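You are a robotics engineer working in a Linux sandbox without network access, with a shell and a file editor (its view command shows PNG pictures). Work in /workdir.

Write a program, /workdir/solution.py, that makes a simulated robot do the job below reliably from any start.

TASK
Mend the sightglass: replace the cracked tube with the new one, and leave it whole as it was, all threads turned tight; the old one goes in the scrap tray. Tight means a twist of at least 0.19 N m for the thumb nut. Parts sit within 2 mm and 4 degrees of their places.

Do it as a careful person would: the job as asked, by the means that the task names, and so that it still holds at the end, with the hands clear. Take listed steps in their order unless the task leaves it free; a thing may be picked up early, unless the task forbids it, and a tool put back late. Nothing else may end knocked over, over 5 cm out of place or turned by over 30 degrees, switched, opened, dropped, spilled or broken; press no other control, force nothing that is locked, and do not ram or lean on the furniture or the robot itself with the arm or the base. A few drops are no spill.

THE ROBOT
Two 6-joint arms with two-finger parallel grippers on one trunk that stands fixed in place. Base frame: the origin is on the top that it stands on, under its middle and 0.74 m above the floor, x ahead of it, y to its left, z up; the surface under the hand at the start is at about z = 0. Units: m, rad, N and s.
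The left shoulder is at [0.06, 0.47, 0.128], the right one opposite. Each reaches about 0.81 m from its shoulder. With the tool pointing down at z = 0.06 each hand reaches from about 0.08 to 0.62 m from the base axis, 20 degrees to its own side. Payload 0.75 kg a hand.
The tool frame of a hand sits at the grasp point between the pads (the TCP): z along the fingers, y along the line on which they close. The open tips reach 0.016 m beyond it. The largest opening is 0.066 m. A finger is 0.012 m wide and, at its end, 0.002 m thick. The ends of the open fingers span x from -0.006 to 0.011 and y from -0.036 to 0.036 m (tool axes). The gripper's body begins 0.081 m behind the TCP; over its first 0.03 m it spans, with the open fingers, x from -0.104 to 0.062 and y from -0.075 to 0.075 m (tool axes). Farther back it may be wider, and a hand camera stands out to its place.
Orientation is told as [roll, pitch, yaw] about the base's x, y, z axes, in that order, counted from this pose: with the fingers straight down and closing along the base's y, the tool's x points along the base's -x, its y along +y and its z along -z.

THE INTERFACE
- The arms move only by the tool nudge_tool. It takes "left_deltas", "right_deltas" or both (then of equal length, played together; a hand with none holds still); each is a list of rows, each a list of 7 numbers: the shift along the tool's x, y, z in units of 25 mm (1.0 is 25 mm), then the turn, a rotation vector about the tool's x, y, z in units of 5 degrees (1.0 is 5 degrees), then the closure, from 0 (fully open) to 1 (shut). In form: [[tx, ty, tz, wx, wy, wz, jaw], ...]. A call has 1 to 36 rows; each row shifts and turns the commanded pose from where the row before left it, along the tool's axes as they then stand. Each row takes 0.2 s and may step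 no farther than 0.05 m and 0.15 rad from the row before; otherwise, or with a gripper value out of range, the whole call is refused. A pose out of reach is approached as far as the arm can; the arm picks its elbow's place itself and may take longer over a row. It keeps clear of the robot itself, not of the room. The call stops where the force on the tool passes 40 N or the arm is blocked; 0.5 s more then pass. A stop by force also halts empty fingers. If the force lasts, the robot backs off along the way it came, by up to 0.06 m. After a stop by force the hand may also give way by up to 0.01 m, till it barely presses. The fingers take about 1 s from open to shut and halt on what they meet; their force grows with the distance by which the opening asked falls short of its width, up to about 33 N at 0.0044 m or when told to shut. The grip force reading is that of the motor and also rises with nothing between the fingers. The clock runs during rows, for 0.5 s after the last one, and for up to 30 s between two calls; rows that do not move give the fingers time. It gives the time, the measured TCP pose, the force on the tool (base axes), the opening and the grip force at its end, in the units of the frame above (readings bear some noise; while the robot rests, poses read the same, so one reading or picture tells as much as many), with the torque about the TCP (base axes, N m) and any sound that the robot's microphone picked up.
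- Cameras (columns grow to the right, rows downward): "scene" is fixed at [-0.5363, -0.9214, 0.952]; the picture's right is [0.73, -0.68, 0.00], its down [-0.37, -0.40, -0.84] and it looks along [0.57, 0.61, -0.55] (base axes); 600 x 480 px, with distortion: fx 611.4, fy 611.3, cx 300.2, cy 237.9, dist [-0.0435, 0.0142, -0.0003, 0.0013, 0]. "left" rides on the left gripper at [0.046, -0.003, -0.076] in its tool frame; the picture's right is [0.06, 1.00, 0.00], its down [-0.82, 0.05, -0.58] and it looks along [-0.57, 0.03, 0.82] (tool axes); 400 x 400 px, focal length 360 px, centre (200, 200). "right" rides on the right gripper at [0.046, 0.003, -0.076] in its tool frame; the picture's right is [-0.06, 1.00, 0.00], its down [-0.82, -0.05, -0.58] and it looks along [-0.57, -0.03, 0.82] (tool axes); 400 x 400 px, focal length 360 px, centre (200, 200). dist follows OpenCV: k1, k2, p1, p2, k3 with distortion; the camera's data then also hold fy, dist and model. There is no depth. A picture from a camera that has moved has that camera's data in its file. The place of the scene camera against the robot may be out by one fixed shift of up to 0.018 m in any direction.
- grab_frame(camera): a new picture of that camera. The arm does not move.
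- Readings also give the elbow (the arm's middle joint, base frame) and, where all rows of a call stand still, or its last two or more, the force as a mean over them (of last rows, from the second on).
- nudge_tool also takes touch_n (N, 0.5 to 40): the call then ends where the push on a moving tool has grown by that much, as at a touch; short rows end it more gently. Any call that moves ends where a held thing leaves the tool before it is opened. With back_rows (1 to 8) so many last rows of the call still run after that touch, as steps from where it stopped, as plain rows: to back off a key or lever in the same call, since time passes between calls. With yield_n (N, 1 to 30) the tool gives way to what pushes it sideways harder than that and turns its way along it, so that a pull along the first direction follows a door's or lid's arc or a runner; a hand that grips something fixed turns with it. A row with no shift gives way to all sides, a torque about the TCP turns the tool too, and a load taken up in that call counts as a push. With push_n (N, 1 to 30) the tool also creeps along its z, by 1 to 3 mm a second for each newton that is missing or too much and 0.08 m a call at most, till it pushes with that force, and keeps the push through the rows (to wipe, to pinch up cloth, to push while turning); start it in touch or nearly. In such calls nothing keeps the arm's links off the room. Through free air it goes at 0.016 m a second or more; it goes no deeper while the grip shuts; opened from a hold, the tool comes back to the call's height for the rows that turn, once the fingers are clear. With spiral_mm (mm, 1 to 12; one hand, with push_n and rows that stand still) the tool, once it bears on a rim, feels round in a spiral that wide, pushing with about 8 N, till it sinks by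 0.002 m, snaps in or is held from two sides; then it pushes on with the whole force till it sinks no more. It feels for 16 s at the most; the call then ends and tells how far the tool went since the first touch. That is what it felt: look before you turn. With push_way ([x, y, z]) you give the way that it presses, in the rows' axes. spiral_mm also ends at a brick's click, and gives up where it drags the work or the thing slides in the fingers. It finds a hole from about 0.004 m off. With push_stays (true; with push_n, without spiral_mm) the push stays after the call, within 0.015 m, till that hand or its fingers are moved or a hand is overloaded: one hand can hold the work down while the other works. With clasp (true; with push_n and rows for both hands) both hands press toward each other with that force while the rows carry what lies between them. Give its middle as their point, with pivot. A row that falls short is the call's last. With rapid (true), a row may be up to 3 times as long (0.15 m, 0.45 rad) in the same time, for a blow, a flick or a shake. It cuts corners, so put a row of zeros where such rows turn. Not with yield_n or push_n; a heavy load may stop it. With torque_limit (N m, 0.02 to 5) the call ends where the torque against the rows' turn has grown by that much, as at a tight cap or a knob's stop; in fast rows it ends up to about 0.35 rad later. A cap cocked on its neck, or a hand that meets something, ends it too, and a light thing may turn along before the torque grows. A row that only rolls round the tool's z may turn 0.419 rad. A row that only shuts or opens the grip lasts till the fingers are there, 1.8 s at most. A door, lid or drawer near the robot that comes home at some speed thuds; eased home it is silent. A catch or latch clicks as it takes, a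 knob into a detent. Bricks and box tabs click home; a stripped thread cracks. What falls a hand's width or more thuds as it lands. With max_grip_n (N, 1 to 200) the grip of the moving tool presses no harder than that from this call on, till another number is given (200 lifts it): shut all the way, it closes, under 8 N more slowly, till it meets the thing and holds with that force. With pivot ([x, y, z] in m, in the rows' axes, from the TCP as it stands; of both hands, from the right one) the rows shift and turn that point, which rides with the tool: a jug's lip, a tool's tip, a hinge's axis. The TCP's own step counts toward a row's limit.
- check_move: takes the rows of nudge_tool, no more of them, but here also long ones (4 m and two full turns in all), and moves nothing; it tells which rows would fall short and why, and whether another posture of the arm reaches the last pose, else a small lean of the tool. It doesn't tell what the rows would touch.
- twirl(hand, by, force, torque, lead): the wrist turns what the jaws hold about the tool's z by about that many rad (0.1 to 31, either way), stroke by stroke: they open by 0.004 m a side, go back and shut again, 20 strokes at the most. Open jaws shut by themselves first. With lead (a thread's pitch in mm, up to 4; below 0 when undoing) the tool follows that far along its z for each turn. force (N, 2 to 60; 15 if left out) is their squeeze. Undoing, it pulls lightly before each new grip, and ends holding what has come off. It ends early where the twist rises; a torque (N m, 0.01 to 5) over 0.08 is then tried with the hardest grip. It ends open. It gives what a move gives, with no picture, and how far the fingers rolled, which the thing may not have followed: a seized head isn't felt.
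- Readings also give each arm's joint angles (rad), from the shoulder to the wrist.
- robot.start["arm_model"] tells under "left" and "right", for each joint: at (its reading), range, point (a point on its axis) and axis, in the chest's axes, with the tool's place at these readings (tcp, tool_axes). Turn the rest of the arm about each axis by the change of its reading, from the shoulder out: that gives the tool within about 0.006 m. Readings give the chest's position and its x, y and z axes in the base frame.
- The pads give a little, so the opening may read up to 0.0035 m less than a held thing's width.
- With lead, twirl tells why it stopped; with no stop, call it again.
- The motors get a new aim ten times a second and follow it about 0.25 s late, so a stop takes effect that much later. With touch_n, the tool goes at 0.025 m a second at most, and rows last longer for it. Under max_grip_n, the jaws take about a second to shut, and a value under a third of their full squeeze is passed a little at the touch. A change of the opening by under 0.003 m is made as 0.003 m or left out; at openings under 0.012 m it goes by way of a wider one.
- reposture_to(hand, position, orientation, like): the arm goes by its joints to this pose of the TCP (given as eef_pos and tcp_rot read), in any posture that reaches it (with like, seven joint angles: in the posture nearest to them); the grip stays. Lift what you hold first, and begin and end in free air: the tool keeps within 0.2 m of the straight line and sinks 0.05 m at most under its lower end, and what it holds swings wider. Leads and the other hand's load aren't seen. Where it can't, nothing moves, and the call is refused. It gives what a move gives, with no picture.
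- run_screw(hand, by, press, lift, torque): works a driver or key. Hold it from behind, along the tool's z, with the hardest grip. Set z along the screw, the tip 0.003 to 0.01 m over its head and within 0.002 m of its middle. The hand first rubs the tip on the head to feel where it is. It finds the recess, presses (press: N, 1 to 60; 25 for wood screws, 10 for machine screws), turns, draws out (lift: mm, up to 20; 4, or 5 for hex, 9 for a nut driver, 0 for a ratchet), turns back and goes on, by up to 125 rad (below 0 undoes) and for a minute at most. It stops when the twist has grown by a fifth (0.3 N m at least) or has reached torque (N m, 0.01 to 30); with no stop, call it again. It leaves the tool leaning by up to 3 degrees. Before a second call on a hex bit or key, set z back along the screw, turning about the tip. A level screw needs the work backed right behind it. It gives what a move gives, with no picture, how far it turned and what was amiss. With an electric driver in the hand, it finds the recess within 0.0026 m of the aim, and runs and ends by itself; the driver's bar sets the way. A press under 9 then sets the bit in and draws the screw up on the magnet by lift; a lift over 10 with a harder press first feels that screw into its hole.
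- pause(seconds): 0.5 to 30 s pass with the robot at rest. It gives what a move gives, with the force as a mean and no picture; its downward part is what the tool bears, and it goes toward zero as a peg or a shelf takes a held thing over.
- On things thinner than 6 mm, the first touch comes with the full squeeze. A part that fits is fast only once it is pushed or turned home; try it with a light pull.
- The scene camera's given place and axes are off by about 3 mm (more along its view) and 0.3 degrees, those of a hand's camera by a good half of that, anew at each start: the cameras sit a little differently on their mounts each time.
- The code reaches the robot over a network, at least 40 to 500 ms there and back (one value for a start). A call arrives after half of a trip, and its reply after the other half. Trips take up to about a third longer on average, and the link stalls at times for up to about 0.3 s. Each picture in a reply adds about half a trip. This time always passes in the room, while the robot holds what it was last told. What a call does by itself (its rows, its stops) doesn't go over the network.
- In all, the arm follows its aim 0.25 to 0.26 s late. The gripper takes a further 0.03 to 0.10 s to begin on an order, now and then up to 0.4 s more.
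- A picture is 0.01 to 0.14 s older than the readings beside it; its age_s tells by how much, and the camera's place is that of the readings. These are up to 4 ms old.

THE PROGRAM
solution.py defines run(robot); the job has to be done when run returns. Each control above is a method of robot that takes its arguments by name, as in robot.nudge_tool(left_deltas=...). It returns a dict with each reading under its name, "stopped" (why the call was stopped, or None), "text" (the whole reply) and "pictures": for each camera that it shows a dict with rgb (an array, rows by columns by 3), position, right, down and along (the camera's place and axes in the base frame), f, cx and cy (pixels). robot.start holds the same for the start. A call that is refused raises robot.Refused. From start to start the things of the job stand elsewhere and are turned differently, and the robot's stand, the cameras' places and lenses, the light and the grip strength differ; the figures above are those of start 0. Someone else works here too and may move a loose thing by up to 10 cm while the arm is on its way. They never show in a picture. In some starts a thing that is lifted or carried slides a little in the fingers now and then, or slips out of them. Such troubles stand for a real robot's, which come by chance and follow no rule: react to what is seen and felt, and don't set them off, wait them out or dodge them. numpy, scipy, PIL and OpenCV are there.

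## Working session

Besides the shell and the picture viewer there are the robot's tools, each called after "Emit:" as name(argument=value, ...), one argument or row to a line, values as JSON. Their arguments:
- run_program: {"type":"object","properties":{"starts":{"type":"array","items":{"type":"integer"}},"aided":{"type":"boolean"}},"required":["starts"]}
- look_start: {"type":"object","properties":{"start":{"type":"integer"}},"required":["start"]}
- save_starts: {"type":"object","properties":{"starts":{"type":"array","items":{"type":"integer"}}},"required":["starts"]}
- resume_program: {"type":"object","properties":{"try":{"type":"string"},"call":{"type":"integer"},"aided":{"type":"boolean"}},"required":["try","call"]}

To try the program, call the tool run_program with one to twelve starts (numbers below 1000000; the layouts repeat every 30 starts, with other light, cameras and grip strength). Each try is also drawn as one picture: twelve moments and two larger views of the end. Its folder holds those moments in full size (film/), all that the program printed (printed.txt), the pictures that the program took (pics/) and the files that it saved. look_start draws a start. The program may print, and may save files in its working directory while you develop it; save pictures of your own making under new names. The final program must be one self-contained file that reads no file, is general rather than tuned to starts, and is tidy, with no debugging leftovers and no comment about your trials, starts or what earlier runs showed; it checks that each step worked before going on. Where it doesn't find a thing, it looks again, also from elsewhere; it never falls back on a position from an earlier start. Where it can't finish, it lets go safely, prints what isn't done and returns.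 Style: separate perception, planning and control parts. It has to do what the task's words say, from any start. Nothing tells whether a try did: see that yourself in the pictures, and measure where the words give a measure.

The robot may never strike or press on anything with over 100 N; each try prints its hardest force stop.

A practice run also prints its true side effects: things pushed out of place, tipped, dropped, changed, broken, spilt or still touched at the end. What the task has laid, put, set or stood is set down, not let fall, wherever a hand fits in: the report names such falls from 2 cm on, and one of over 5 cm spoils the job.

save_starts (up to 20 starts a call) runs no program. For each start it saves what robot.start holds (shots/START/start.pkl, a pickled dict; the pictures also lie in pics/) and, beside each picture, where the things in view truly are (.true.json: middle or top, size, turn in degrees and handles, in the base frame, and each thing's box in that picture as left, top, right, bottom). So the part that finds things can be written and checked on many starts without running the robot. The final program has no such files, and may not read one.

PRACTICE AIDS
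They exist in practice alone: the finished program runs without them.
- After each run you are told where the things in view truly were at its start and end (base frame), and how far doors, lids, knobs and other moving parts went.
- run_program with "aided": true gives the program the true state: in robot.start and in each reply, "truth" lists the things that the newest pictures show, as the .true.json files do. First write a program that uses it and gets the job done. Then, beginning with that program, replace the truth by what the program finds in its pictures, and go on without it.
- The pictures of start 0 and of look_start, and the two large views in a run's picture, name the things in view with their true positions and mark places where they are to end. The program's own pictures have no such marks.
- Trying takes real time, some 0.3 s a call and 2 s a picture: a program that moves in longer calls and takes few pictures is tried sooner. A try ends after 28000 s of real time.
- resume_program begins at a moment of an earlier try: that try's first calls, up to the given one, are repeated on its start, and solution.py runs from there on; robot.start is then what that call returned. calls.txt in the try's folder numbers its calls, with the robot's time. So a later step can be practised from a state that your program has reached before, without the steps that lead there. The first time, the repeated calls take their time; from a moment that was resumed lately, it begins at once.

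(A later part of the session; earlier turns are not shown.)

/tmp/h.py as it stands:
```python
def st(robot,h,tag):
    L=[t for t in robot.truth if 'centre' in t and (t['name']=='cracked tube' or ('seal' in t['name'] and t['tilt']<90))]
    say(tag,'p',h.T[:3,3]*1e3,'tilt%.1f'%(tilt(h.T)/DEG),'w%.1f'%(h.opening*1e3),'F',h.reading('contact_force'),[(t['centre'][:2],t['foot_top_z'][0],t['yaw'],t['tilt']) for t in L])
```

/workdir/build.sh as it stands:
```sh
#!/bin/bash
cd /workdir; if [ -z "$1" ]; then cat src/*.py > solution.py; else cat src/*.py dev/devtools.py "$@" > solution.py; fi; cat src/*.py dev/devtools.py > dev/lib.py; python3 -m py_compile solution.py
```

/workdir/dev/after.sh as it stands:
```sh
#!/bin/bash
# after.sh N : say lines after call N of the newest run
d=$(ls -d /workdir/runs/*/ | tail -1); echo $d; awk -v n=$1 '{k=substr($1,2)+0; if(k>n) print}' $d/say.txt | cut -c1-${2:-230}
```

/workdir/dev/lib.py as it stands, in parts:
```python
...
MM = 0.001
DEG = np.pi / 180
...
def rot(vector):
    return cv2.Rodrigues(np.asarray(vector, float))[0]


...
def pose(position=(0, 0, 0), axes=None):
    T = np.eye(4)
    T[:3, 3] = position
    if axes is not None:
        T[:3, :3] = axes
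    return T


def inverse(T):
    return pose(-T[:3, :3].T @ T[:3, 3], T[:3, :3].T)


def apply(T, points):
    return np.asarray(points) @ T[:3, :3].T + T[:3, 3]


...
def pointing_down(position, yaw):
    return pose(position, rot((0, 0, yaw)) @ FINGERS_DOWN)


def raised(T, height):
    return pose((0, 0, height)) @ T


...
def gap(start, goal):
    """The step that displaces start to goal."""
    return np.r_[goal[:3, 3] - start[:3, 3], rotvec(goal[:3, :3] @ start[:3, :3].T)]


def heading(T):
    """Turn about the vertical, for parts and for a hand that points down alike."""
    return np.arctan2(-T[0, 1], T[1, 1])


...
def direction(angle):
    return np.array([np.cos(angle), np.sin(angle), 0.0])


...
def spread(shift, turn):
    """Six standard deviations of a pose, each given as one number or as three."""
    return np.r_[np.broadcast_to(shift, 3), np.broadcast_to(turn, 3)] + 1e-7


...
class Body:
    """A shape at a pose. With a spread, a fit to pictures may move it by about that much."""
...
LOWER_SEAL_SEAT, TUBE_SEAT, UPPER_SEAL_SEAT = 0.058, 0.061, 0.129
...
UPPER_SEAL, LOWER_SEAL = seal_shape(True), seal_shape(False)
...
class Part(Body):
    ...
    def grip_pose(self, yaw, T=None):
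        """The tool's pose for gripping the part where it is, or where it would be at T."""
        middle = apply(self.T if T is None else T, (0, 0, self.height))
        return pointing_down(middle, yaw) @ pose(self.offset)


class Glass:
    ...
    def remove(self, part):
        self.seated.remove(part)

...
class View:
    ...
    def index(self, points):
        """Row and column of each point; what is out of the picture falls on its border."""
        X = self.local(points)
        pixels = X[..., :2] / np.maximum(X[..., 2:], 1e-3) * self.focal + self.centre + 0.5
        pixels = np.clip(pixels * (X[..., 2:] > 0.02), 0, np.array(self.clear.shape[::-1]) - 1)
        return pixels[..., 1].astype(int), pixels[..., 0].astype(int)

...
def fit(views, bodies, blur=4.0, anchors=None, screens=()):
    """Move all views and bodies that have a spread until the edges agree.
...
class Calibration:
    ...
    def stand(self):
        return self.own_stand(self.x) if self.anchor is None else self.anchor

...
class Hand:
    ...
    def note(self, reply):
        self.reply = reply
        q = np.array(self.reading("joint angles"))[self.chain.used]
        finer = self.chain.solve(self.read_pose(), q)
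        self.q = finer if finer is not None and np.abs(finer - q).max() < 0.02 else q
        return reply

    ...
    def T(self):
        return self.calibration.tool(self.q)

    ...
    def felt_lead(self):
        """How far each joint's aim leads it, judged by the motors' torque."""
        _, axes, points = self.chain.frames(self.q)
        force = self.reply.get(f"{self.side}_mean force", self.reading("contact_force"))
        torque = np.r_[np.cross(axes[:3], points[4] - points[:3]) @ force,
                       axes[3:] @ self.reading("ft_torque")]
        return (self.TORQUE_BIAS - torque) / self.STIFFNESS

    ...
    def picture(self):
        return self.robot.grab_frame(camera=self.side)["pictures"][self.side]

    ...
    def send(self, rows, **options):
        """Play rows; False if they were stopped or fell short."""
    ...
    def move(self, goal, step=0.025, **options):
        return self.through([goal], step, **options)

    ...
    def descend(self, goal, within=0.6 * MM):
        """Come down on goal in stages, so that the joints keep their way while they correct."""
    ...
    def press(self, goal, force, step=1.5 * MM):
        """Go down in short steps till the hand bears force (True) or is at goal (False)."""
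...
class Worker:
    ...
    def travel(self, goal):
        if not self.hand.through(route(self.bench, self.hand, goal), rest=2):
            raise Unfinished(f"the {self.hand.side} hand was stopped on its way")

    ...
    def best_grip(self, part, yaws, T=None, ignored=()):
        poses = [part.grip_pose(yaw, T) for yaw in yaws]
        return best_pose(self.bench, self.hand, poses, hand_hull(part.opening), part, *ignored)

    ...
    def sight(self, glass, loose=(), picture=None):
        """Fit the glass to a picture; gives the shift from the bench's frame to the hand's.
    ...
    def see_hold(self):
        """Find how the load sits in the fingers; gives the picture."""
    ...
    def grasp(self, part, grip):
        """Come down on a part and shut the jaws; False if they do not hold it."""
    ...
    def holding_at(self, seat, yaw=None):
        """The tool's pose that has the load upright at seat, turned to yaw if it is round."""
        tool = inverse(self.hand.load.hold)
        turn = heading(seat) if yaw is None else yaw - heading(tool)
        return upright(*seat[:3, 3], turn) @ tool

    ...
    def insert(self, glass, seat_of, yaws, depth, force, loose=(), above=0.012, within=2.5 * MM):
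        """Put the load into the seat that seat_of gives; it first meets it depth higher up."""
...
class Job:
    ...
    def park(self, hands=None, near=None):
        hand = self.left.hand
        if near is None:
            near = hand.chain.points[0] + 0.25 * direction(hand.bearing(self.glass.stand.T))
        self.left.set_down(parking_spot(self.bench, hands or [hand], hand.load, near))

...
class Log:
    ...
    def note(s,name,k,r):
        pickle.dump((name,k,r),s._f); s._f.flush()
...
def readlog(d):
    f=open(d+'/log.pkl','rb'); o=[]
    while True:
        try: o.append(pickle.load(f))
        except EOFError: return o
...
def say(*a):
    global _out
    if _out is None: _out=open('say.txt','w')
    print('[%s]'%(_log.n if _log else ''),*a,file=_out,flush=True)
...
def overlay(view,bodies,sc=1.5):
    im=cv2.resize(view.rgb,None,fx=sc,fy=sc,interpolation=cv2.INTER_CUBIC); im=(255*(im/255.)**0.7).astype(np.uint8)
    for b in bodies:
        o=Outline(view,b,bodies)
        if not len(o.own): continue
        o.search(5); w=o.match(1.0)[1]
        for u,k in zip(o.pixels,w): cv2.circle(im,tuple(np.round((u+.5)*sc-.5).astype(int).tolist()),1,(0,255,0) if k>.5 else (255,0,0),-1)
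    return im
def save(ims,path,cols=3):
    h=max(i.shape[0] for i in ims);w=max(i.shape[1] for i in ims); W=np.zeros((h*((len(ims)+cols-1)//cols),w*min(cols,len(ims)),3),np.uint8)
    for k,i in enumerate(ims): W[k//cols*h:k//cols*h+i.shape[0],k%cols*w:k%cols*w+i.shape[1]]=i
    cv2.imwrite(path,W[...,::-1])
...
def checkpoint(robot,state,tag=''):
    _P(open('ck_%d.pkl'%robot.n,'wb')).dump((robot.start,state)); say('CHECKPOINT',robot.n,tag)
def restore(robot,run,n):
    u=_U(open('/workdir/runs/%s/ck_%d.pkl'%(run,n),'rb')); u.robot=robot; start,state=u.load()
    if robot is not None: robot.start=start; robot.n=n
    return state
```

View /tmp/m.jpg

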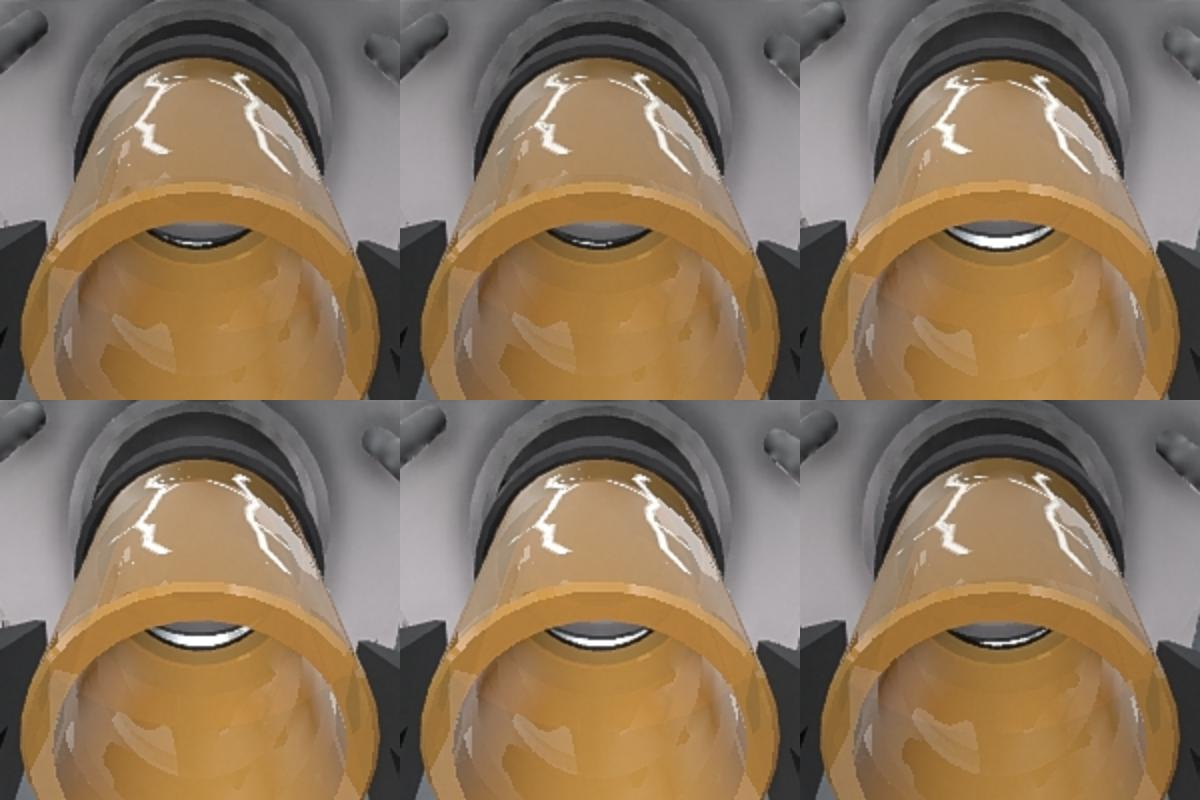

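```bash
cd /workdir && cat > /tmp/a.py <<'E'
import sys,glob; sys.path.insert(0,'dev')
from lib import *
for d,a,b in (('012',222,238),('013',222,236),('014',250,260)):
  L=readlog('runs/%s_start2'%d)
  for n in range(a,b):
    name,k,r=L[n]
    if name=='grab_frame': continue
    print(d,n,name,len(k.get('left_deltas',[])),np.round(np.sum(k.get('left_deltas',[[0]*7]),0)[:6],2),r.get('t'),r.get('left_eef_pos'),r.get('left_width'),r.get('left_contact_force'),[(t['centre'][:2],t['foot_top_z'][0],t['yaw'],t['tilt']) for t in r.get('truth',[]) if ('seal' in t['name'] and t['tilt']<90) or 'crack' in t['name']])
E
python3 /tmp/a.py | cut -c1-260
```

```text
012 222 nudge_tool 5 [-0.03  0.09 -0.04 -0.01  0.01 -0.16] 440.2 [0.1684, 0.1049, 0.1455] 0.0661 [-1.0, -2.2, -4.5] [([0.17, 0.11], 0.058, -90.0, 0), ([0.17, 0.11], 0.061, -90.0, 0)]
012 223 nudge_tool 1 [ 0.06 -0.05  0.32 -0.05  0.23  0.07] 441.0 [0.1686, 0.1045, 0.1458] 0.0661 [2.0, -3.4, 0.6] [([0.17, 0.11], 0.058, -90.0, 0), ([0.17, 0.11], 0.061, -90.0, 0)]
012 225 nudge_tool 2 [0. 0. 0. 0. 0. 0.] 443.3 [0.1682, 0.105, 0.1459] 0.0497 [0.0, -1.7, 0.0] [([0.17, 0.11], 0.058, -90.0, 0), ([0.17, 0.11], 0.061, -90.0, 0)]
012 226 nudge_tool 3 [0. 0. 0. 0. 0. 0.] 444.5 [0.1682, 0.105, 0.146] 0.0497 [0.7, -2.0, 0.4] [([0.17, 0.11], 0.058, -90.0, 0), ([0.17, 0.11], 0.061, -90.0, 0)]
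012 228 nudge_tool 4 [-0.05  0.01 -0.49  0.14 -0.2  -0.02] 446.0 [0.167, 0.1053, 0.149] 0.0469 [0.2, -2.6, -6.3] [([0.169, 0.109], 0.058, -90.0, 1), ([0.169, 0.11], 0.061, -90.0, 1)]
012 230 nudge_tool 5 [-0.03 -0.03 -0.21 -0.07 -0.06 -0.01] 447.8 [0.1681, 0.1039, 0.1543] 0.0465 [0.5, -0.4, -6.5] [([0.171, 0.108], 0.062, -90.0, 1), ([0.17, 0.108], 0.066, -90.0, 1)]
012 232 nudge_tool 6 [-0.01  0.02 -0.3  -0.02 -0.02 -0.05] 449.7 [0.1681, 0.104, 0.1603] 0.0465 [1.1, -1.5, -5.8] [([0.172, 0.109], 0.067, -90.0, 2), ([0.171, 0.109], 0.071, -90.0, 1)]
012 234 nudge_tool 10 [-0.    0.05 -0.6   0.07  0.07 -0.01] 452.5 [0.1679, 0.105, 0.1753] 0.0465 [-0.1, -0.7, -6.0] [([0.17, 0.11], 0.058, -93.0, 0), ([0.171, 0.11], 0.087, -90.0, 1)]
012 236 nudge_tool 13 [-0.03 -0.01 -0.83 -0.08 -0.05  0.08] 455.8 [0.1684, 0.105, 0.1963] 0.0465 [1.6, -0.5, -7.0] [([0.17, 0.11], 0.058, -93.0, 0), ([0.171, 0.111], 0.107, -90.0, 1)]
013 222 nudge_tool 5 [-0.03  0.09 -0.04 -0.01  0.01 -0.16] 440.2 [0.1684, 0.1049, 0.1455] 0.0661 [-1.0, -2.2, -4.5] [([0.17, 0.11], 0.058, -90.0, 0), ([0.17, 0.11], 0.061, -90.0, 0)]
013 223 nudge_tool 1 [ 0.06 -0.05  0.32 -0.05  0.23  0.07] 441.0 [0.1686, 0.1045, 0.1458] 0.0661 [2.0, -3.4, 0.6] [([0.17, 0.11], 0.058, -90.0, 0), ([0.17, 0.11], 0.061, -90.0, 0)]
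013 225 nudge_tool 2 [0. 0. 0. 0. 0. 0.] 446.4 [0.1676, 0.1048, 0.1461] 0.05 [-1.0, 0.8, -0.3] [([0.17, 0.11], 0.058, -90.0, 0), ([0.17, 0.11], 0.061, -90.0, 0)]
013 226 nudge_tool 3 [0. 0. 0. 0. 0. 0.] 447.7 [0.1676, 0.1048, 0.1462] 0.05 [-0.8, 0.5, 0.3] [([0.17, 0.11], 0.058, -90.0, 0), ([0.17, 0.11], 0.061, -90.0, 0)]
013 228 nudge_tool 4 [-0.05  0.03 -0.48  0.12 -0.18 -0.02] 449.3 [0.1681, 0.1056, 0.149] 0.0465 [0.8, -2.9, -4.1] [([0.17, 0.11], 0.058, -90.0, 0), ([0.17, 0.11], 0.061, -90.0, 0)]
013 230 nudge_tool 5 [ 0.   -0.02 -0.18 -0.08 -0.04 -0.01] 451.0 [0.1687, 0.1046, 0.153] 0.0469 [0.3, 0.4, -6.5] [([0.171, 0.11], 0.061, -90.0, 1), ([0.171, 0.11], 0.064, -90.0, 0)]
013 232 nudge_tool 6 [-0.   -0.01 -0.32 -0.03 -0.04 -0.05] 453.0 [0.1682, 0.1048, 0.1605] 0.0469 [0.1, -0.6, -5.9] [([0.171, 0.11], 0.058, -91.0, 0), ([0.17, 0.11], 0.071, -90.0, 0)]
013 234 nudge_tool 10 [-0.02  0.05 -0.6   0.08  0.03 -0.01] 455.7 [0.168, 0.1052, 0.1753] 0.0469 [0.7, -0.2, -6.3] [([0.171, 0.11], 0.058, -91.0, 0), ([0.17, 0.111], 0.086, -90.0, 0)]
014 250 nudge_tool 1 [ 0.1   0.    0.34 -0.12  0.27  0.1 ] 475.6 [0.1684, 0.1042, 0.1456] 0.0658 [0.8, -0.3, -0.8] [([0.17, 0.109], 0.058, -90.0, 0), ([0.17, 0.109], 0.061, -90.0, 0)]
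014 251 nudge_tool 2 [0. 0. 0. 0. 0. 0.] 476.8 [0.1685, 0.1043, 0.1456] 0.0497 [1.7, -3.7, 0.3] [([0.17, 0.109], 0.058, -90.0, 0), ([0.17, 0.109], 0.061, -90.0, 0)]
014 252 nudge_tool 5 [0. 0. 0. 0. 0. 0.] 478.4 [0.1685, 0.1044, 0.1456] 0.0497 [1.9, -2.5, 0.4] [([0.17, 0.109], 0.058, -90.0, 0), ([0.17, 0.109], 0.061, -90.0, 0)]
014 254 nudge_tool 7 [-0.02 -0.06 -0.59  0.11 -0.2   0.05] 480.6 [0.1669, 0.1048, 0.1505] 0.0497 [0.7, -0.6, -5.7] [([0.166, 0.108], 0.061, -90.0, 2), ([0.167, 0.108], 0.064, -90.0, 2)]
014 256 nudge_tool 6 [ 0.02  0.13  0.9  -0.21  0.37 -0.11] 482.6 [0.1701, 0.1034, 0.1494] 0.0497 [1.7, -2.1, 12.8] [([0.166, 0.108], 0.057, -90.0, 7), ([0.169, 0.108], 0.062, -90.0, 6)]
014 257 nudge_tool 1 [-0.03 -0.02 -0.35  0.1  -0.2   0.03] 483.4 [0.17, 0.1034, 0.1493] 0.0497 [2.5, -4.4, 4.7] [([0.166, 0.108], 0.057, -90.0, 7), ([0.169, 0.108], 0.062, -90.0, 6)]
014 258 nudge_tool 2 [0. 0. 0. 0. 0. 0.] 484.6 [0.1697, 0.1035, 0.1492] 0.0655 [1.0, -5.1, 1.9] [([0.166, 0.108], 0.057, -90.0, 7), ([0.17, 0.11], 0.06, -90.0, 7)]
014 259 nudge_tool 5 [ 0.24 -0.08  0.49 -0.09  0.5  -0.03] 486.2 [0.1658, 0.1065, 0.1434] 0.0655 [1.2, -1.2, 3.4] [([0.166, 0.108], 0.057, -90.0, 7), ([0.17, 0.11], 0.06, -90.0, 7)]
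```

```bash
cd /workdir && cat > /tmp/r.py <<'E'
def run(robot):
    global _log
    robot=_log=Log(robot)
    job,k=restore(robot,'028_start2',215)
    robot.n=216
    w=job.left; h=w.hand; glass=job.glass; part=glass.tube
    grip=w.best_grip(part,glass.rod_yaws,ignored=[glass.tube,glass.upper_seal]); h.jaw=0
    w.travel(raised(grip,.06)); part.T=w.sight(glass,[part])@part.T
    w.grasp(part,part.grip_pose(heading(grip))); st(robot,h,'gripped')
    T0=h.T
    for mode in 'none rock side side2 none rod none'.split():
        h.press(raised(T0,-3*MM),6); st(robot,h,'pressed')
        P=pose((-.022,0,.075)); T1=h.T
        if mode=='rock':
            for f in (.33,.66,1):
                G=T1@P@pose(axes=rot((0,f*4*DEG,0)))@inverse(P)
                h.move(raised(G,-2*MM),rest=2); h.pressing=True; h.press(raised(G,-6*MM),10); st(robot,h,'rock')
            T1=h.T
        if mode[:4]=='side':
            T1=T1@pose((-.004 if mode=='side' else -.006,0,0)); h.move(T1,rest=2); h.pressing=True; st(robot,h,'side')
        if mode=='rod':
            h.move(raised(T1,10*MM),rest=2)
            T1=raised(T1,10*MM)@pose((-.018,0,0)); h.move(T1,step=.005,rest=2); h.pressing=True; st(robot,h,'rod')
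        for z in (3,6,10):
            h.move(raised(T1,z*MM),rest=2); st(robot,h,'lift')
        h.move(raised(T0,22*MM),rest=2); h.picture(); st(robot,h,'upright '+mode)
        h.descend(raised(T0,10*MM))
E
./build.sh dev/trace.py /tmp/h.py /tmp/r.py
```

```text
(no output)
```

Emit:
resume_program(
  try="028_start2",
  call=216,
  aided=true,
)

```text
start 2: the program ran to its end; ended at 579 s after 140 calls; force stops 0; side effects: sg tube old is still touched; picture: runs/032_start2/film.png
truly, at the start (base frame, m): new tube middle [0.177, 0.252, 0.038], turned 138.0 degrees; top flange middle [0.17, 0.11, 0.152], turned -90.0 degrees; thumb nut middle [0.214, 0.11, 0.164], turned -90.0 degrees; thumb nut middle [0.148, 0.148, 0.164], turned -90.0 degrees; thumb nut middle [0.148, 0.072, 0.164], turned -90.0 degrees; cracked tube middle [0.17, 0.11, 0.099], turned -90.0 degrees; scrap tray top [0.119, -0.193, 0.004], turned -103.0 degrees; leaflet middle [0.454, 0.189, 0.133], turned -87.0 degrees
truly, at the end (base frame, m):
```

```bash
cd /workdir && dev/after.sh 0 200 | grep -v 'descend\|press ' | head -70
```

```text
/workdir/runs/032_start2/
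[219]   fit sight b:0.70/262 lower_s:0.14/41 cracked:0.84/101 view[-0.21  0.09 -0.31  0.07  0.    0.01] body[-0.49  0.04  0.36  0.05  0.07  0.  ]
[227] grasp ['cracked tube'] True t425 p [160.72 107.63 135.94] yaw0  w43.0 Fz0 Tz0.01 
[227] gripped p [160.72 107.63 135.94] tilt0.0 w43.0 F [-2.6, 9.3, 0.1] []
[228] pressed p [160.92 107.13 135.43] tilt0.1 w43.0 F [0.4, -4.1, 13.2] []
[229] lift p [161.11 107.13 137.13] tilt0.1 w43.0 F [0.0, -0.4, -6.4] []
[230] lift p [161.17 107.45 140.55] tilt0.2 w43.0 F [-0.2, -0.9, -7.2] []
[231] lift p [161.33 107.17 146.14] tilt0.0 w43.0 F [0.2, -0.4, -6.7] []
[233] upright none p [161.02 108.43 159.16] tilt0.3 w43.0 F [1.2, -1.1, -6.0] []
[248] pressed p [161.03 107.42 135.71] tilt0.5 w43.0 F [0.4, -2.7, 12.8] []
[254] rock p [162.36 107.56 135.95] tilt1.4 w43.0 F [-2.1, 0.5, 16.4] []
[258] rock p [163.09 106.99 135.85] tilt2.7 w43.0 F [-0.1, -1.6, 17.6] []
[261] rock p [165.7  107.08 136.26] tilt4.1 w43.0 F [-0.8, -3.5, 14.8] []
[262] lift p [166.86 108.68 139.24] tilt4.0 w43.0 F [-0.5, -0.8, -6.9] []
[263] lift p [167.14 107.2  143.25] tilt4.0 w43.0 F [0.6, 1.1, -5.4] []
[264] lift p [165.42 107.65 146.95] tilt4.0 w43.0 F [0.4, -0.2, -6.5] []
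[266] upright rock p [161.03 107.64 160.13] tilt0.2 w43.0 F [0.4, -0.2, -6.3] []
[280] pressed p [162.22 108.03 135.99] tilt0.3 w43.0 F [1.1, 4.2, 9.7] []
[281] side p [162.9  107.98 135.84] tilt0.2 w43.0 F [-4.6, 12.0, 2.3] []
[282] lift p [163.18 107.56 135.98] tilt0.3 w43.0 F [-4.5, 8.7, -3.3] []
[283] lift p [164.64 107.9  139.95] tilt0.4 w43.0 F [-2.8, -0.9, -8.4] []
[284] lift p [169.77 109.18 147.96] tilt0.6 w43.0 F [0.5, -4.2, -2.9] []
[286] upright side p [163.44 108.25 159.56] tilt0.5 w43.0 F [1.1, -2.2, -5.9] []
[304] pressed p [160.42 107.21 136.05] tilt0.3 w43.0 F [-0.6, 0.4, 14.7] []
[305] side p [164.39 105.75 136.25] tilt0.6 w43.0 F [-7.6, 14.8, 0.5] []
[306] lift p [166.03 107.92 138.08] tilt0.3 w43.0 F [-1.7, 0.0, -6.9] []
[307] lift p [167.31 106.56 142.56] tilt0.0 w43.0 F [-0.7, -3.3, -4.0] []
[308] lift p [167.26 107.54 146.66] tilt0.4 w43.0 F [0.0, 0.2, -6.4] []
[310] upright side2 p [161.93 107.82 159.52] tilt0.2 w43.0 F [0.7, -0.7, -8.1] []
[320] pressed p [161.67 107.76 142.6 ] tilt0.3 w43.0 F [2.4, -0.4, 11.9] []
[321] lift p [160.35 108.71 145.19] tilt0.3 w43.0 F [0.6, -1.0, -7.8] []
[322] lift p [160.83 108.31 148.3 ] tilt0.3 w43.0 F [0.2, 0.3, -5.6] []
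[323] lift p [161.18 109.1  153.11] tilt0.2 w43.0 F [-1.3, -1.6, -6.5] []
[325] upright none p [161.15 107.03 158.71] tilt0.4 w43.0 F [-1.8, 8.3, -4.2] []
[331] pressed p [161.06 108.16 142.62] tilt0.1 w43.0 F [2.8, -4.8, 12.7] []
[333] rod p [177.72 107.71 152.88] tilt0.1 w43.0 F [-3.4, 8.9, -3.8] []
[334] lift p [179.11 107.63 155.25] tilt0.2 w43.0 F [-0.4, -0.7, -6.0] []
[335] lift p [179.17 107.84 159.18] tilt0.3 w43.0 F [-0.3, -0.2, -6.4] []
[336] lift p [179.54 108.56 164.73] tilt0.2 w43.0 F [-0.2, -1.0, -6.6] []
[338] upright rod p [162.43 106.42 160.82] tilt0.5 w43.0 F [3.4, -10.7, 1.4] []
[343] pressed p [160.15 107.94 142.57] tilt0.3 w43.0 F [0.5, -2.5, 11.8] []
[344] lift p [159.72 109.93 143.4 ] tilt0.7 w43.0 F [-0.2, 0.0, -6.5] []
[345] lift p [159.8  108.67 148.77] tilt0.3 w43.0 F [-0.5, -0.2, -6.6] []
[346] lift p [161.07 108.98 152.83] tilt0.3 w43.0 F [-0.1, -0.9, -5.9] []
[348] upright none p [161.82 108.4  158.85] tilt0.2 w43.0 F [-2.8, 7.3, -4.0] []
```

```bash
cd /workdir && cat > /tmp/pics.py <<'E'
import sys,glob; sys.path.insert(0,'dev')
from lib import *
d=sorted(glob.glob('runs/*'))[-1] if len(sys.argv)<2 else 'runs/'+sys.argv[1]
ims=[cv2.resize(r['pictures']['left']['rgb'][:160,100:300],None,fx=1.7,fy=1.7) for n,k,r in readlog(d) if n=='grab_frame' and k['camera']=='left'][1:]
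save(ims,'/tmp/m.jpg',4)
E
python3 /tmp/pics.py
```

```text
(no output)
```

View /tmp/m.jpg

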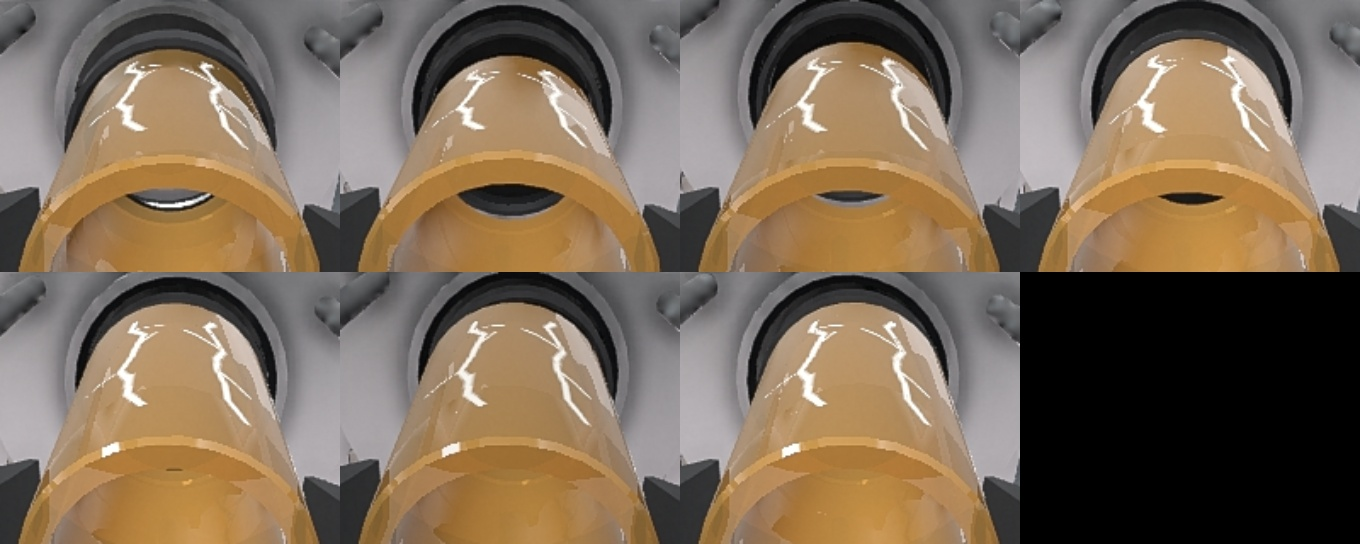

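```bash
cd /workdir && cat > /tmp/a.py <<'E'
import sys,glob; sys.path.insert(0,'dev')
from lib import *
ims=[]
for d in ('031','032'):
  L=readlog('runs/%s_start2'%d)
  job,_=restore(None,'028_start2',215); w=job.left; h=w.hand; glass=job.glass; part=glass.tube
  first=True
  for n,(name,k,r) in enumerate(L):
    if name=='nudge_tool':
        h.note(r)
        if h.opening<.05 and h.load is None:
            part.hold=inverse(h.T)@part.T; h.load=part; glass.remove(part)
    if name=='grab_frame' and h.load:
        pic=r['pictures']['left']; h.picture=lambda:pic
        w.see_hold()
        view=h.view(pic,spread(.7*MM,.15*DEG)); fit([view],[glass.stand],5.0,screens=[part]); view.spread=None
        a=Body(LOWER_SEAL,raised(glass.stand.T,LOWER_SEAL_SEAT),spread((1.5*MM,1.5*MM,.3*MM),(.3*DEG,.3*DEG,0))); T=a.T
        fit([view],[a],5.0,screens=[part])
        b=Body(LOWER_SEAL,part.T@pose((0,0,-.003)),spread(.5*MM,.3*DEG)); fit([view],[b],3.0,screens=[part])
        print(d,n,'stand %.2f/%d'%(glass.stand.support,glass.stand.points),'seat %.2f/%d'%(a.support,a.points),gap(T,a.T)[:3]*1e3,'tube %.2f/%d'%(b.support,b.points))
        if len(ims)<2 or d=='032': ims+=[overlay(view,[a,part],2)[:300,200:600],overlay(view,[b,part],2)[:300,200:600]]
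save(ims[:8],'/tmp/m.jpg',4)
E
python3 /tmp/a.py
```

```text
031 14 stand 0.70/235 seat 0.71/71 [-0.6  -0.08 -0.01] tube 0.56/86
031 31 stand 0.70/232 seat 0.71/70 [-0.63 -0.02 -0.03] tube 0.57/86
031 47 stand 0.71/232 seat 0.55/85 [-0.5  -0.05  0.06] tube 0.57/88
031 63 stand 0.69/234 seat 0.55/84 [-0.59 -0.07  0.05] tube 0.57/88
031 80 stand 0.71/234 seat 0.62/81 [-0.25 -0.13  0.14] tube 0.56/88
031 98 stand 0.72/235 seat 0.68/76 [-0.59  0.08  0.02] tube 0.54/88
032 17 stand 0.70/233 seat 0.66/76 [-0.46  0.06  0.09] tube 0.57/85
032 50 stand 0.72/227 seat 0.41/84 [-3.47 -0.23 -0.03] tube 0.40/85
032 70 stand 0.69/221 seat 0.52/79 [ 2.31  0.38 -0.08] tube 0.40/86
032 94 stand 0.71/225 seat 0.55/71 [-3.15 -0.39  0.05] tube 0.09/85
032 109 stand 0.69/228 seat 0.61/63 [-3.39 -0.01 -0.  ] tube 0.46/71
032 122 stand 0.70/217 seat 0.55/60 [-2.88 -0.29  0.1 ] tube 0.31/78
032 132 stand 0.69/233 seat 0.62/60 [-3.2  -0.29  0.01] tube 0.45/67
```

View /tmp/m.jpg

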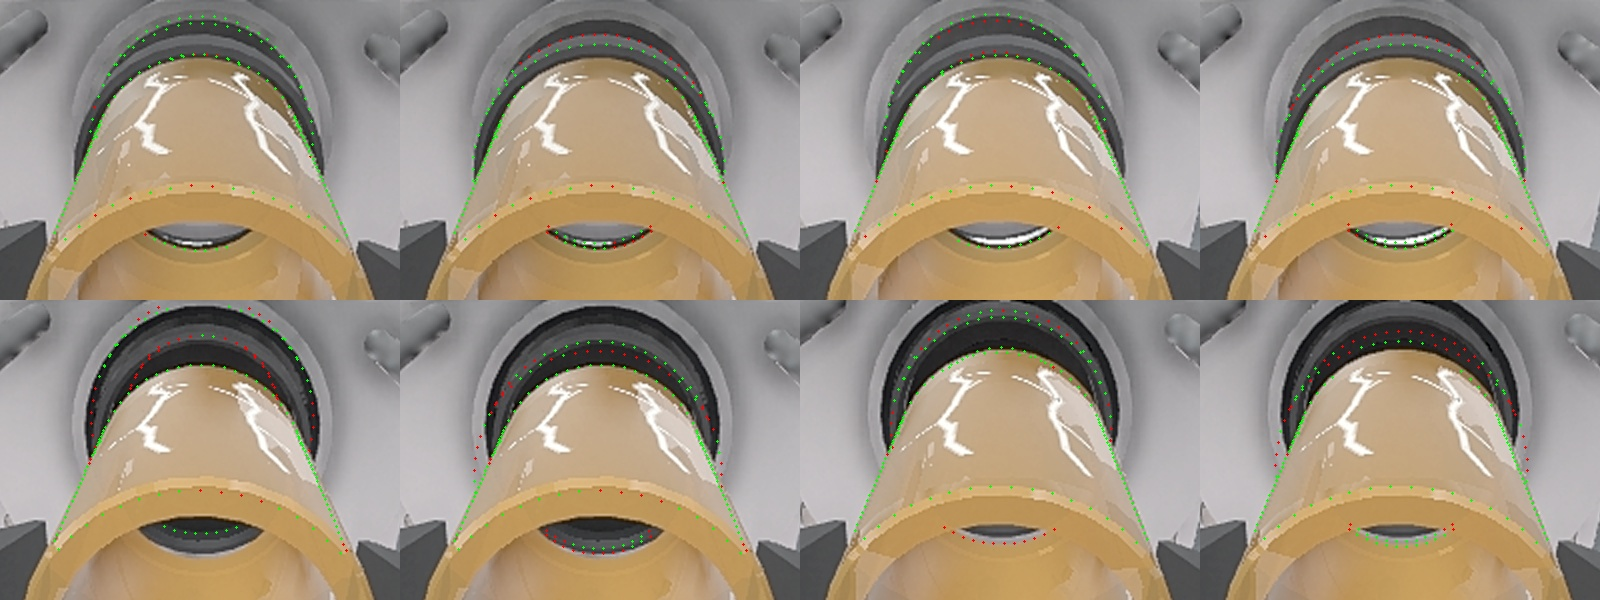

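```bash
cd /workdir && cat > /tmp/r.py <<'E'
def run(robot):
    global _log
    robot=_log=Log(robot)
    job,k=restore(robot,'028_start2',215)
    robot.n=214
    w=job.left; h=w.hand; glass=job.glass; part=glass.tube
    h.note(robot.pause(seconds=.5)); h.lead=h.felt_lead()
    grip=w.best_grip(part,glass.rod_yaws,ignored=[glass.tube,glass.upper_seal]); h.jaw=0
    h.move(raised(h.T,.035),step=.007)
    w.travel(raised(grip,.06)); part.T=w.sight(glass,[part])@part.T
    w.grasp(part,part.grip_pose(heading(grip))); st(robot,h,'gripped')
    T0=h.T; glass.remove(part)
    for mode in 'rock none rock'.split():
        h.press(raised(T0,-3*MM),6); st(robot,h,'pressed')
        P=pose((-.022,0,.075)); T1=h.T
        if mode=='rock':
            for f in (.5,1):
                G=T1@P@pose(axes=rot((0,f*3*DEG,0)))@inverse(P)
                h.move(raised(G,-2*MM),rest=2); h.pressing=True; h.press(raised(G,-6*MM),8); st(robot,h,'rock')
            T1=h.T
        for z in (3,6,10):
            h.move(raised(T1,z*MM),rest=2); st(robot,h,'lift')
        h.move(raised(T0,28*MM),rest=2); h.picture(); st(robot,h,'upright '+mode)
        h.descend(raised(T0,10*MM))
    h.move(raised(T0,28*MM),rest=2)
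    job.old_tube=part; job.park([job.left.hand,job.right.hand],job.tray.T[:3,3])
    checkpoint(robot,(job,5))
    h.jaw=0
    for yaw,z,back in ((0,.2,0),(0,.2,.025),(-2.1,.2,.025),(0,.16,0.0)):
        w.travel(pointing_down(glass.stand.T[:3,3]+(0,0,z)-back*direction(yaw),yaw)); h.picture(); st(robot,h,'look')
E
./build.sh dev/trace.py /tmp/h.py /tmp/r.py
```

```text
(no output)
```

Emit:
resume_program(
  try="028_start2",
  call=214,
  aided=true,
)

```text
start 2: the program ran to its end; ended at 527 s after 91 calls; force stops 0; side effects: none; picture: runs/033_start2/film.png
truly, at the start (base frame, m): new tube middle [0.177, 0.252, 0.038], turned 138.0 degrees; top flange middle [0.17, 0.11, 0.152], turned -90.0 degrees; thumb nut middle [0.214, 0.11, 0.164], turned -90.0 degrees; thumb nut middle [0.148, 0.148, 0.164], turned -90.0 degrees; thumb nut middle [0.148, 0.072, 0.164], turned -90.0 degrees; cracked tube middle [0.17, 0.11, 0.099], turned -90.0 degrees; scrap tray top [0.119, -0.193, 0.004], turned -103.0 degrees; leaflet middle [0.454, 0.189, 0.133], turned -87.0 degrees
truly, at the end (base frame, m):
```

```bash
cd /workdir && dev/after.sh 0 200 | grep -v 'descend\|press ' | head -70; cat > /tmp/a.py <<'E'
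import sys,glob; sys.path.insert(0,'dev')
from lib import *
d=sorted(glob.glob('runs/*'))[-1]
P=[r['pictures']['left']['rgb'] for n,k,r in readlog(d) if n=='grab_frame' and k['camera']=='left'][1:]
P=[p[:160,100:300] for p in P]+[readlog('runs/028_start2')[282][2]['pictures']['left']['rgb'][:160,50:250]]
save([(255*(cv2.resize(p,None,fx=2.4,fy=2.4,interpolation=cv2.INTER_CUBIC)/255.)**.7).astype(np.uint8) for p in P],'/tmp/m.jpg',3)
E
python3 /tmp/a.py
```

```text
/workdir/runs/033_start2/
[219]   fit sight b:0.69/264 lower_s:0.15/42 cracked:0.84/100 view[-0.23 -0.07 -0.11  0.08  0.02  0.05] body[-0.58 -0.05  0.41  0.03  0.14 -0.  ]
[225] grasp ['cracked tube'] True t423 p [160.72 108.32 135.23] yaw0  w43.0 Fz4 Tz-0.01 TRUE [0.17, 0.11] foot 0.061 tilt 0
[225] gripped p [160.72 108.32 135.23] tilt0.0 w43.0 F [-0.2, 1.7, 4.5] [([0.17, 0.11], 0.058, -91.0, 0), ([0.17, 0.11], 0.061, -91.0, 0)]
[226] pressed p [160.72 108.42 135.23] tilt0.0 w43.0 F [0.2, -2.1, 12.6] [([0.17, 0.11], 0.058, -91.0, 0), ([0.17, 0.11], 0.061, -91.0, 0)]
[229] rock p [161.14 108.04 135.13] tilt1.5 w43.0 F [-0.3, 0.5, 17.5] [([0.17, 0.11], 0.058, -90.0, 0), ([0.17, 0.11], 0.061, -90.0, 0)]
[231] rock p [162.44 107.82 135.68] tilt3.3 w43.0 F [-1.5, -1.4, 16.0] [([0.17, 0.11], 0.058, -90.0, 1), ([0.17, 0.11], 0.061, -90.0, 1)]
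[232] lift p [163.12 108.81 136.29] tilt3.3 w43.0 F [-1.6, 1.4, -6.8] [([0.17, 0.111], 0.059, -90.0, 1), ([0.171, 0.111], 0.062, -90.0, 1)]
[233] lift p [163.18 108.24 141.31] tilt3.3 w43.0 F [0.4, 0.8, -6.5] [([0.171, 0.111], 0.064, -91.0, 1), ([0.171, 0.11], 0.067, -91.0, 1)]
[234] lift p [161.76 107.81 146.78] tilt3.2 w43.0 F [0.3, 0.4, -6.6] [([0.169, 0.11], 0.069, -90.0, 1), ([0.17, 0.11], 0.072, -90.0, 1)]
[236] upright rock p [160.39 107.54 163.58] tilt0.3 w43.0 F [0.5, 0.1, -7.2] [([0.172, 0.11], 0.086, -90.0, 2), ([0.171, 0.11], 0.089, -90.0, 2)]
[253] pressed p [160.62 106.85 137.8 ] tilt0.4 w43.0 F [1.3, 2.1, 10.4] [([0.172, 0.109], 0.06, -90.0, 3), ([0.171, 0.109], 0.063, -90.0, 2)]
[254] lift p [160.29 106.28 141.92] tilt0.2 w43.0 F [-0.7, 0.6, -6.3] [([0.172, 0.108], 0.064, -90.0, 2), ([0.17, 0.108], 0.067, -90.0, 2)]
[255] lift p [160.08 106.69 143.7 ] tilt0.4 w43.0 F [0.4, -4.7, -4.8] [([0.172, 0.108], 0.065, -90.0, 3), ([0.17, 0.109], 0.069, -90.0, 2)]
[256] lift p [160.83 105.61 149.01] tilt0.4 w43.0 F [-0.6, -1.6, -6.0] [([0.173, 0.108], 0.071, -90.0, 3), ([0.171, 0.108], 0.074, -90.0, 2)]
[258] upright none p [160.61 107.67 164.52] tilt0.2 w43.0 F [-0.2, -0.6, -7.8] [([0.172, 0.11], 0.086, -90.0, 2), ([0.171, 0.11], 0.09, -90.0, 2)]
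[268] pressed p [159.11 107.83 136.46] tilt0.3 w43.0 F [0.0, -4.8, 15.5] [([0.172, 0.11], 0.058, -90.0, 4), ([0.17, 0.11], 0.061, -90.0, 4)]
[272] rock p [162.55 108.11 134.89] tilt1.7 w43.0 F [1.5, -0.1, 16.4] [([0.172, 0.11], 0.058, -90.0, 0), ([0.171, 0.11], 0.061, -90.0, 0)]
[275] rock p [163.45 107.91 135.04] tilt3.2 w43.0 F [-0.1, 1.6, 13.7] [([0.171, 0.11], 0.058, -90.0, 1), ([0.172, 0.11], 0.061, -90.0, 1)]
[276] lift p [162.93 109.02 136.44] tilt3.2 w43.0 F [0.9, -1.6, -6.0] [([0.171, 0.111], 0.059, -90.0, 1), ([0.171, 0.111], 0.062, -90.0, 1)]
[277] lift p [163.   108.63 139.97] tilt3.3 w43.0 F [-0.4, -0.3, -6.7] [([0.171, 0.111], 0.063, -90.0, 1), ([0.171, 0.111], 0.066, -90.0, 1)]
[278] lift p [163.68 107.56 144.94] tilt3.2 w43.0 F [-0.1, 0.2, -7.3] [([0.172, 0.11], 0.068, -90.0, 0), ([0.172, 0.11], 0.071, -90.0, 0)]
[280] upright rock p [161.97 109.01 163.77] tilt0.3 w43.0 F [0.8, -1.1, -7.1] [([0.174, 0.112], 0.086, -90.0, 3), ([0.172, 0.112], 0.089, -90.0, 3)]
[288]   fit see_hold b:0.81/123 body[-1.47  0.08 -0.29  0.1  -0.63 -0.  ]
[288]   fit see_hold b:0.81/123 body[-1.31  0.06 -0.25  0.1  -0.46  0.  ]
[297] release   t511 p [150.32 -51.2  104.47] yaw-0  w56.0 Fz-6 Tz0.03 
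[297] set_down   t511 p [150.32 -51.2  104.47] yaw-0  w56.0 Fz-6 Tz0.03 
[297] CHECKPOINT 297 
[299] look p [160.21 108.77 201.67] tilt0.7 w65.8 F [1.8, -7.0, 0.6] [([0.16, -0.049], 0.0, -91.0, 0), ([0.16, -0.049], 0.003, -91.0, 0)]
[301] look p [136.84 110.69 204.02] tilt0.6 w65.8 F [-0.1, -0.4, -1.1] [([0.16, -0.049], 0.0, -91.0, 0), ([0.16, -0.049], 0.003, -91.0, 0)]
[303] look p [172.42 134.14 205.31] tilt0.5 w65.8 F [-1.2, 3.4, -3.6] [([0.16, -0.049], 0.0, -91.0, 0), ([0.16, -0.049], 0.003, -91.0, 0)]
[305] look p [160.42 109.36 163.87] tilt0.7 w65.8 F [0.0, -0.6, 4.6] [([0.16, -0.049], 0.003, -91.0, 0)]
```

View /tmp/m.jpg

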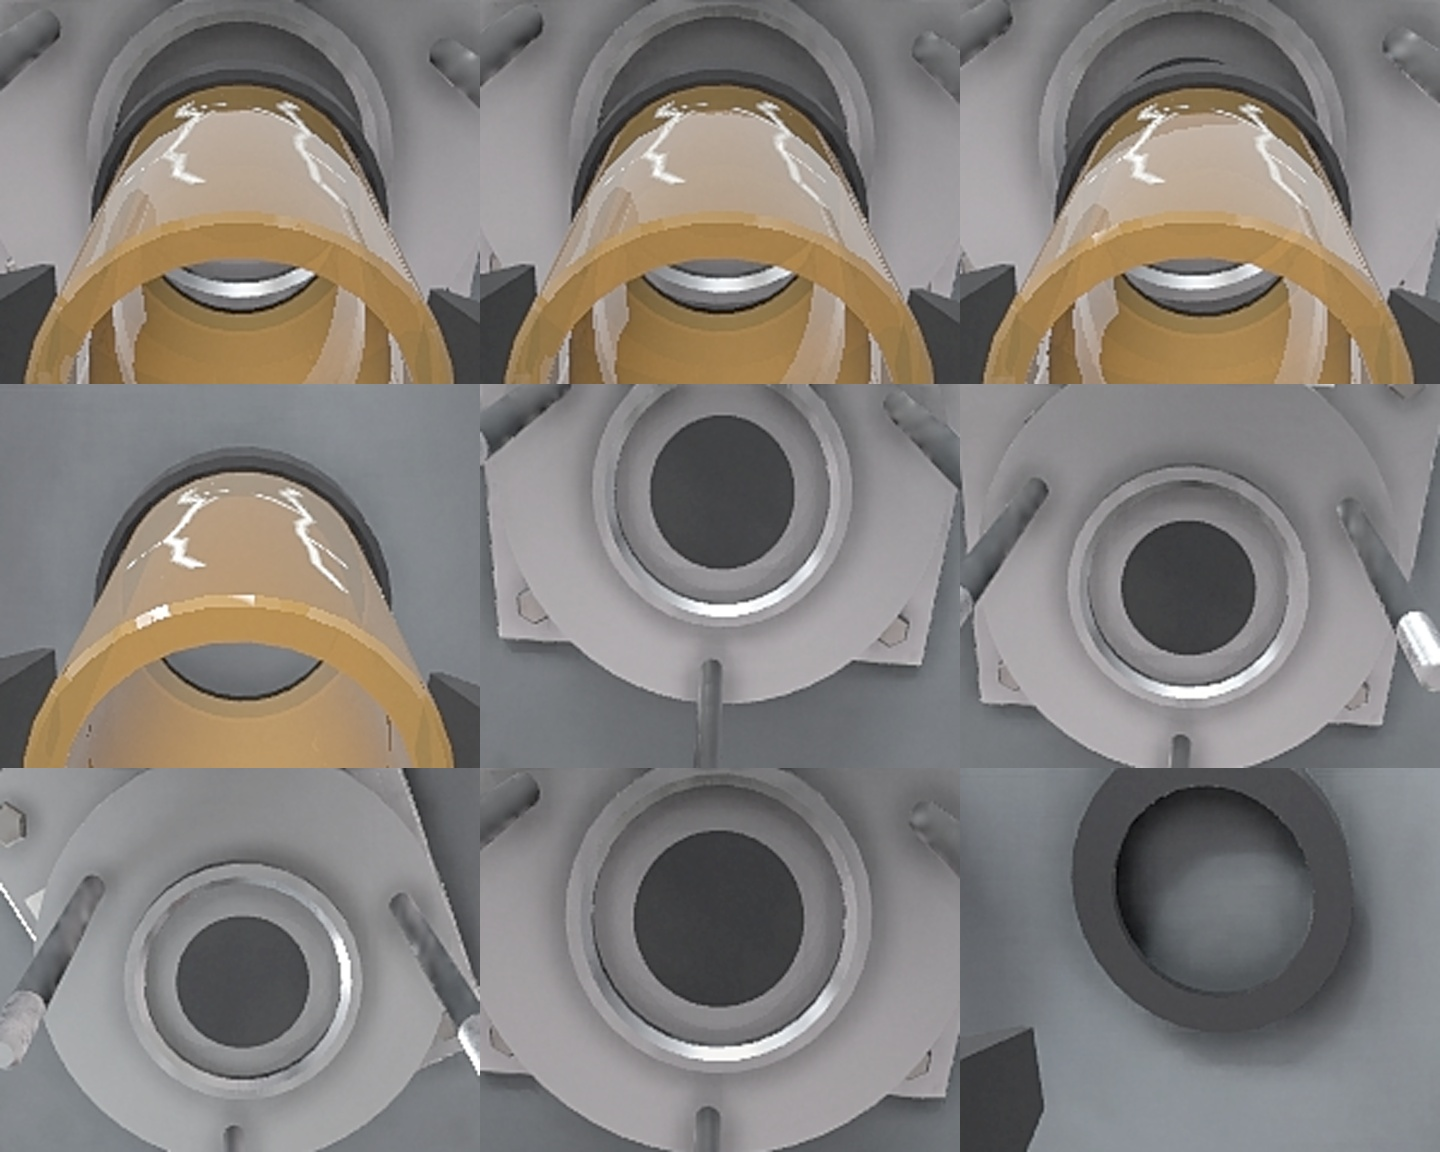

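```bash
cd /workdir && cat > /tmp/r.py <<'E'
def shade(view,P): return np.median(view.rgb[view.index(P)].mean(-1))
def clings(view,tube):
    eye=apply(inverse(tube.T),view.T[:3,3]); a0=np.arctan2(eye[1],eye[0]); o=[]
    for r in (.024,.033):
        o.append([shade(view,apply(tube.T,[r*direction(a0+s*a*DEG)+(0,0,.007) for a in range(62,80,2)])) for s in (-1,1)])
    return np.array(o).ravel()
def run(robot):
    global _log
    robot=_log=Log(robot)
    job,k=restore(robot,'028_start2',215)
    robot.n=213
    w=job.left; h=w.hand; glass=job.glass; part=glass.tube
    h.note(robot.pause(seconds=.5)); h.lead=h.felt_lead()
    grip=w.best_grip(part,glass.rod_yaws,ignored=[glass.tube,glass.upper_seal]); h.grip(.022)
    h.move(raised(h.T,.035),step=.007); h.jaw=0
    w.travel(raised(grip,.06)); part.T=w.sight(glass,[part])@part.T
    w.grasp(part,part.grip_pose(heading(grip))); st(robot,h,'gripped')
    T0=h.T; glass.remove(part)
    for ang in (0,6,0,6):
        h.press(raised(h.T,-12*MM),6); st(robot,h,'pressed')
        if ang:
            for k in range(3):
                h.send([[0,0,0,0,ang/6/5,0,1]]*2,pivot=[-.022,0,.075],push_n=8); st(robot,h,'rock')
            h.lead=h.felt_lead(); h.pressing=True
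        T1=h.T
        for z in (3,6,10):
            h.move(raised(T1,z*MM),rest=2); st(robot,h,'lift')
        h.move(raised(T0,30*MM),rest=2); v=h.view(w.see_hold()); say(clings(v,part)); st(robot,h,'upright')
        seal=glass.lower_seal
        h.descend(raised(w.holding_at(raised(glass.stand.T,TUBE_SEAT),heading(T0)),10*MM))
    h.move(raised(T0,28*MM),rest=2)
    job.old_tube=part; job.park([job.left.hand,job.right.hand],job.tray.T[:3,3])
    checkpoint(robot,(job,5))
    h.jaw=0
    for yaw,z,back in ((0,.2,0),(0,.2,.025),(-2.1,.2,.025),(0,.16,0.0)):
        w.travel(pointing_down(glass.stand.T[:3,3]+(0,0,z)-back*direction(yaw),yaw)); h.picture(); st(robot,h,'look')
E
./build.sh dev/trace.py /tmp/h.py /tmp/r.py
```

```text
(no output)
```

Emit:
resume_program(
  try="028_start2",
  call=213,
  aided=true,
)

```text
start 2: the program ran to its end; ended at 553 s after 113 calls; force stops 0; side effects: none; picture: runs/034_start2/film.png
truly, at the start (base frame, m): new tube middle [0.177, 0.252, 0.038], turned 138.0 degrees; top flange middle [0.17, 0.11, 0.152], turned -90.0 degrees; thumb nut middle [0.214, 0.11, 0.164], turned -90.0 degrees; thumb nut middle [0.148, 0.148, 0.164], turned -90.0 degrees; thumb nut middle [0.148, 0.072, 0.164], turned -90.0 degrees; cracked tube middle [0.17, 0.11, 0.099], turned -90.0 degrees; scrap tray top [0.119, -0.193, 0.004], turned -103.0 degrees; leaflet middle [0.454, 0.189, 0.133], turned -87.0 degrees
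truly, at the end (base frame, m): rubber seal middle [0.16, -0.047, 0.006], turned -89.0 degrees; new tube middle [0.177, 0.252, 0.038], turned 138.0 degrees; rubber seal middle [-0.063, 0.16, 0.006], turned -76.0 degrees; top flange middle [-0.054, 0.3, 0.017], turned -135.0 degrees; thumb nut middle [0.066, 0.261, 0.018], turned -37.0 degrees; thumb nut middle [0.016, 0.2, 0.018], turned -15.0 degrees; thumb nut middle [0.236, 0.312, 0.018], turned 20.0 degrees; cracked tube middle [0.16, -0.047, 0.041], turned -89.0 degrees; scrap tray top [0.119, -0.193, 0.004], turned -103.0 degrees; leaflet middle [0.454, 0.189, 0.133], turned -87.0 degrees; can bell middle [-0.1, 0.09, 0.015], turned -77.0 degrees; scrap tray middle [0.119, -0.193, 0.02], turned -103.0 degrees
```

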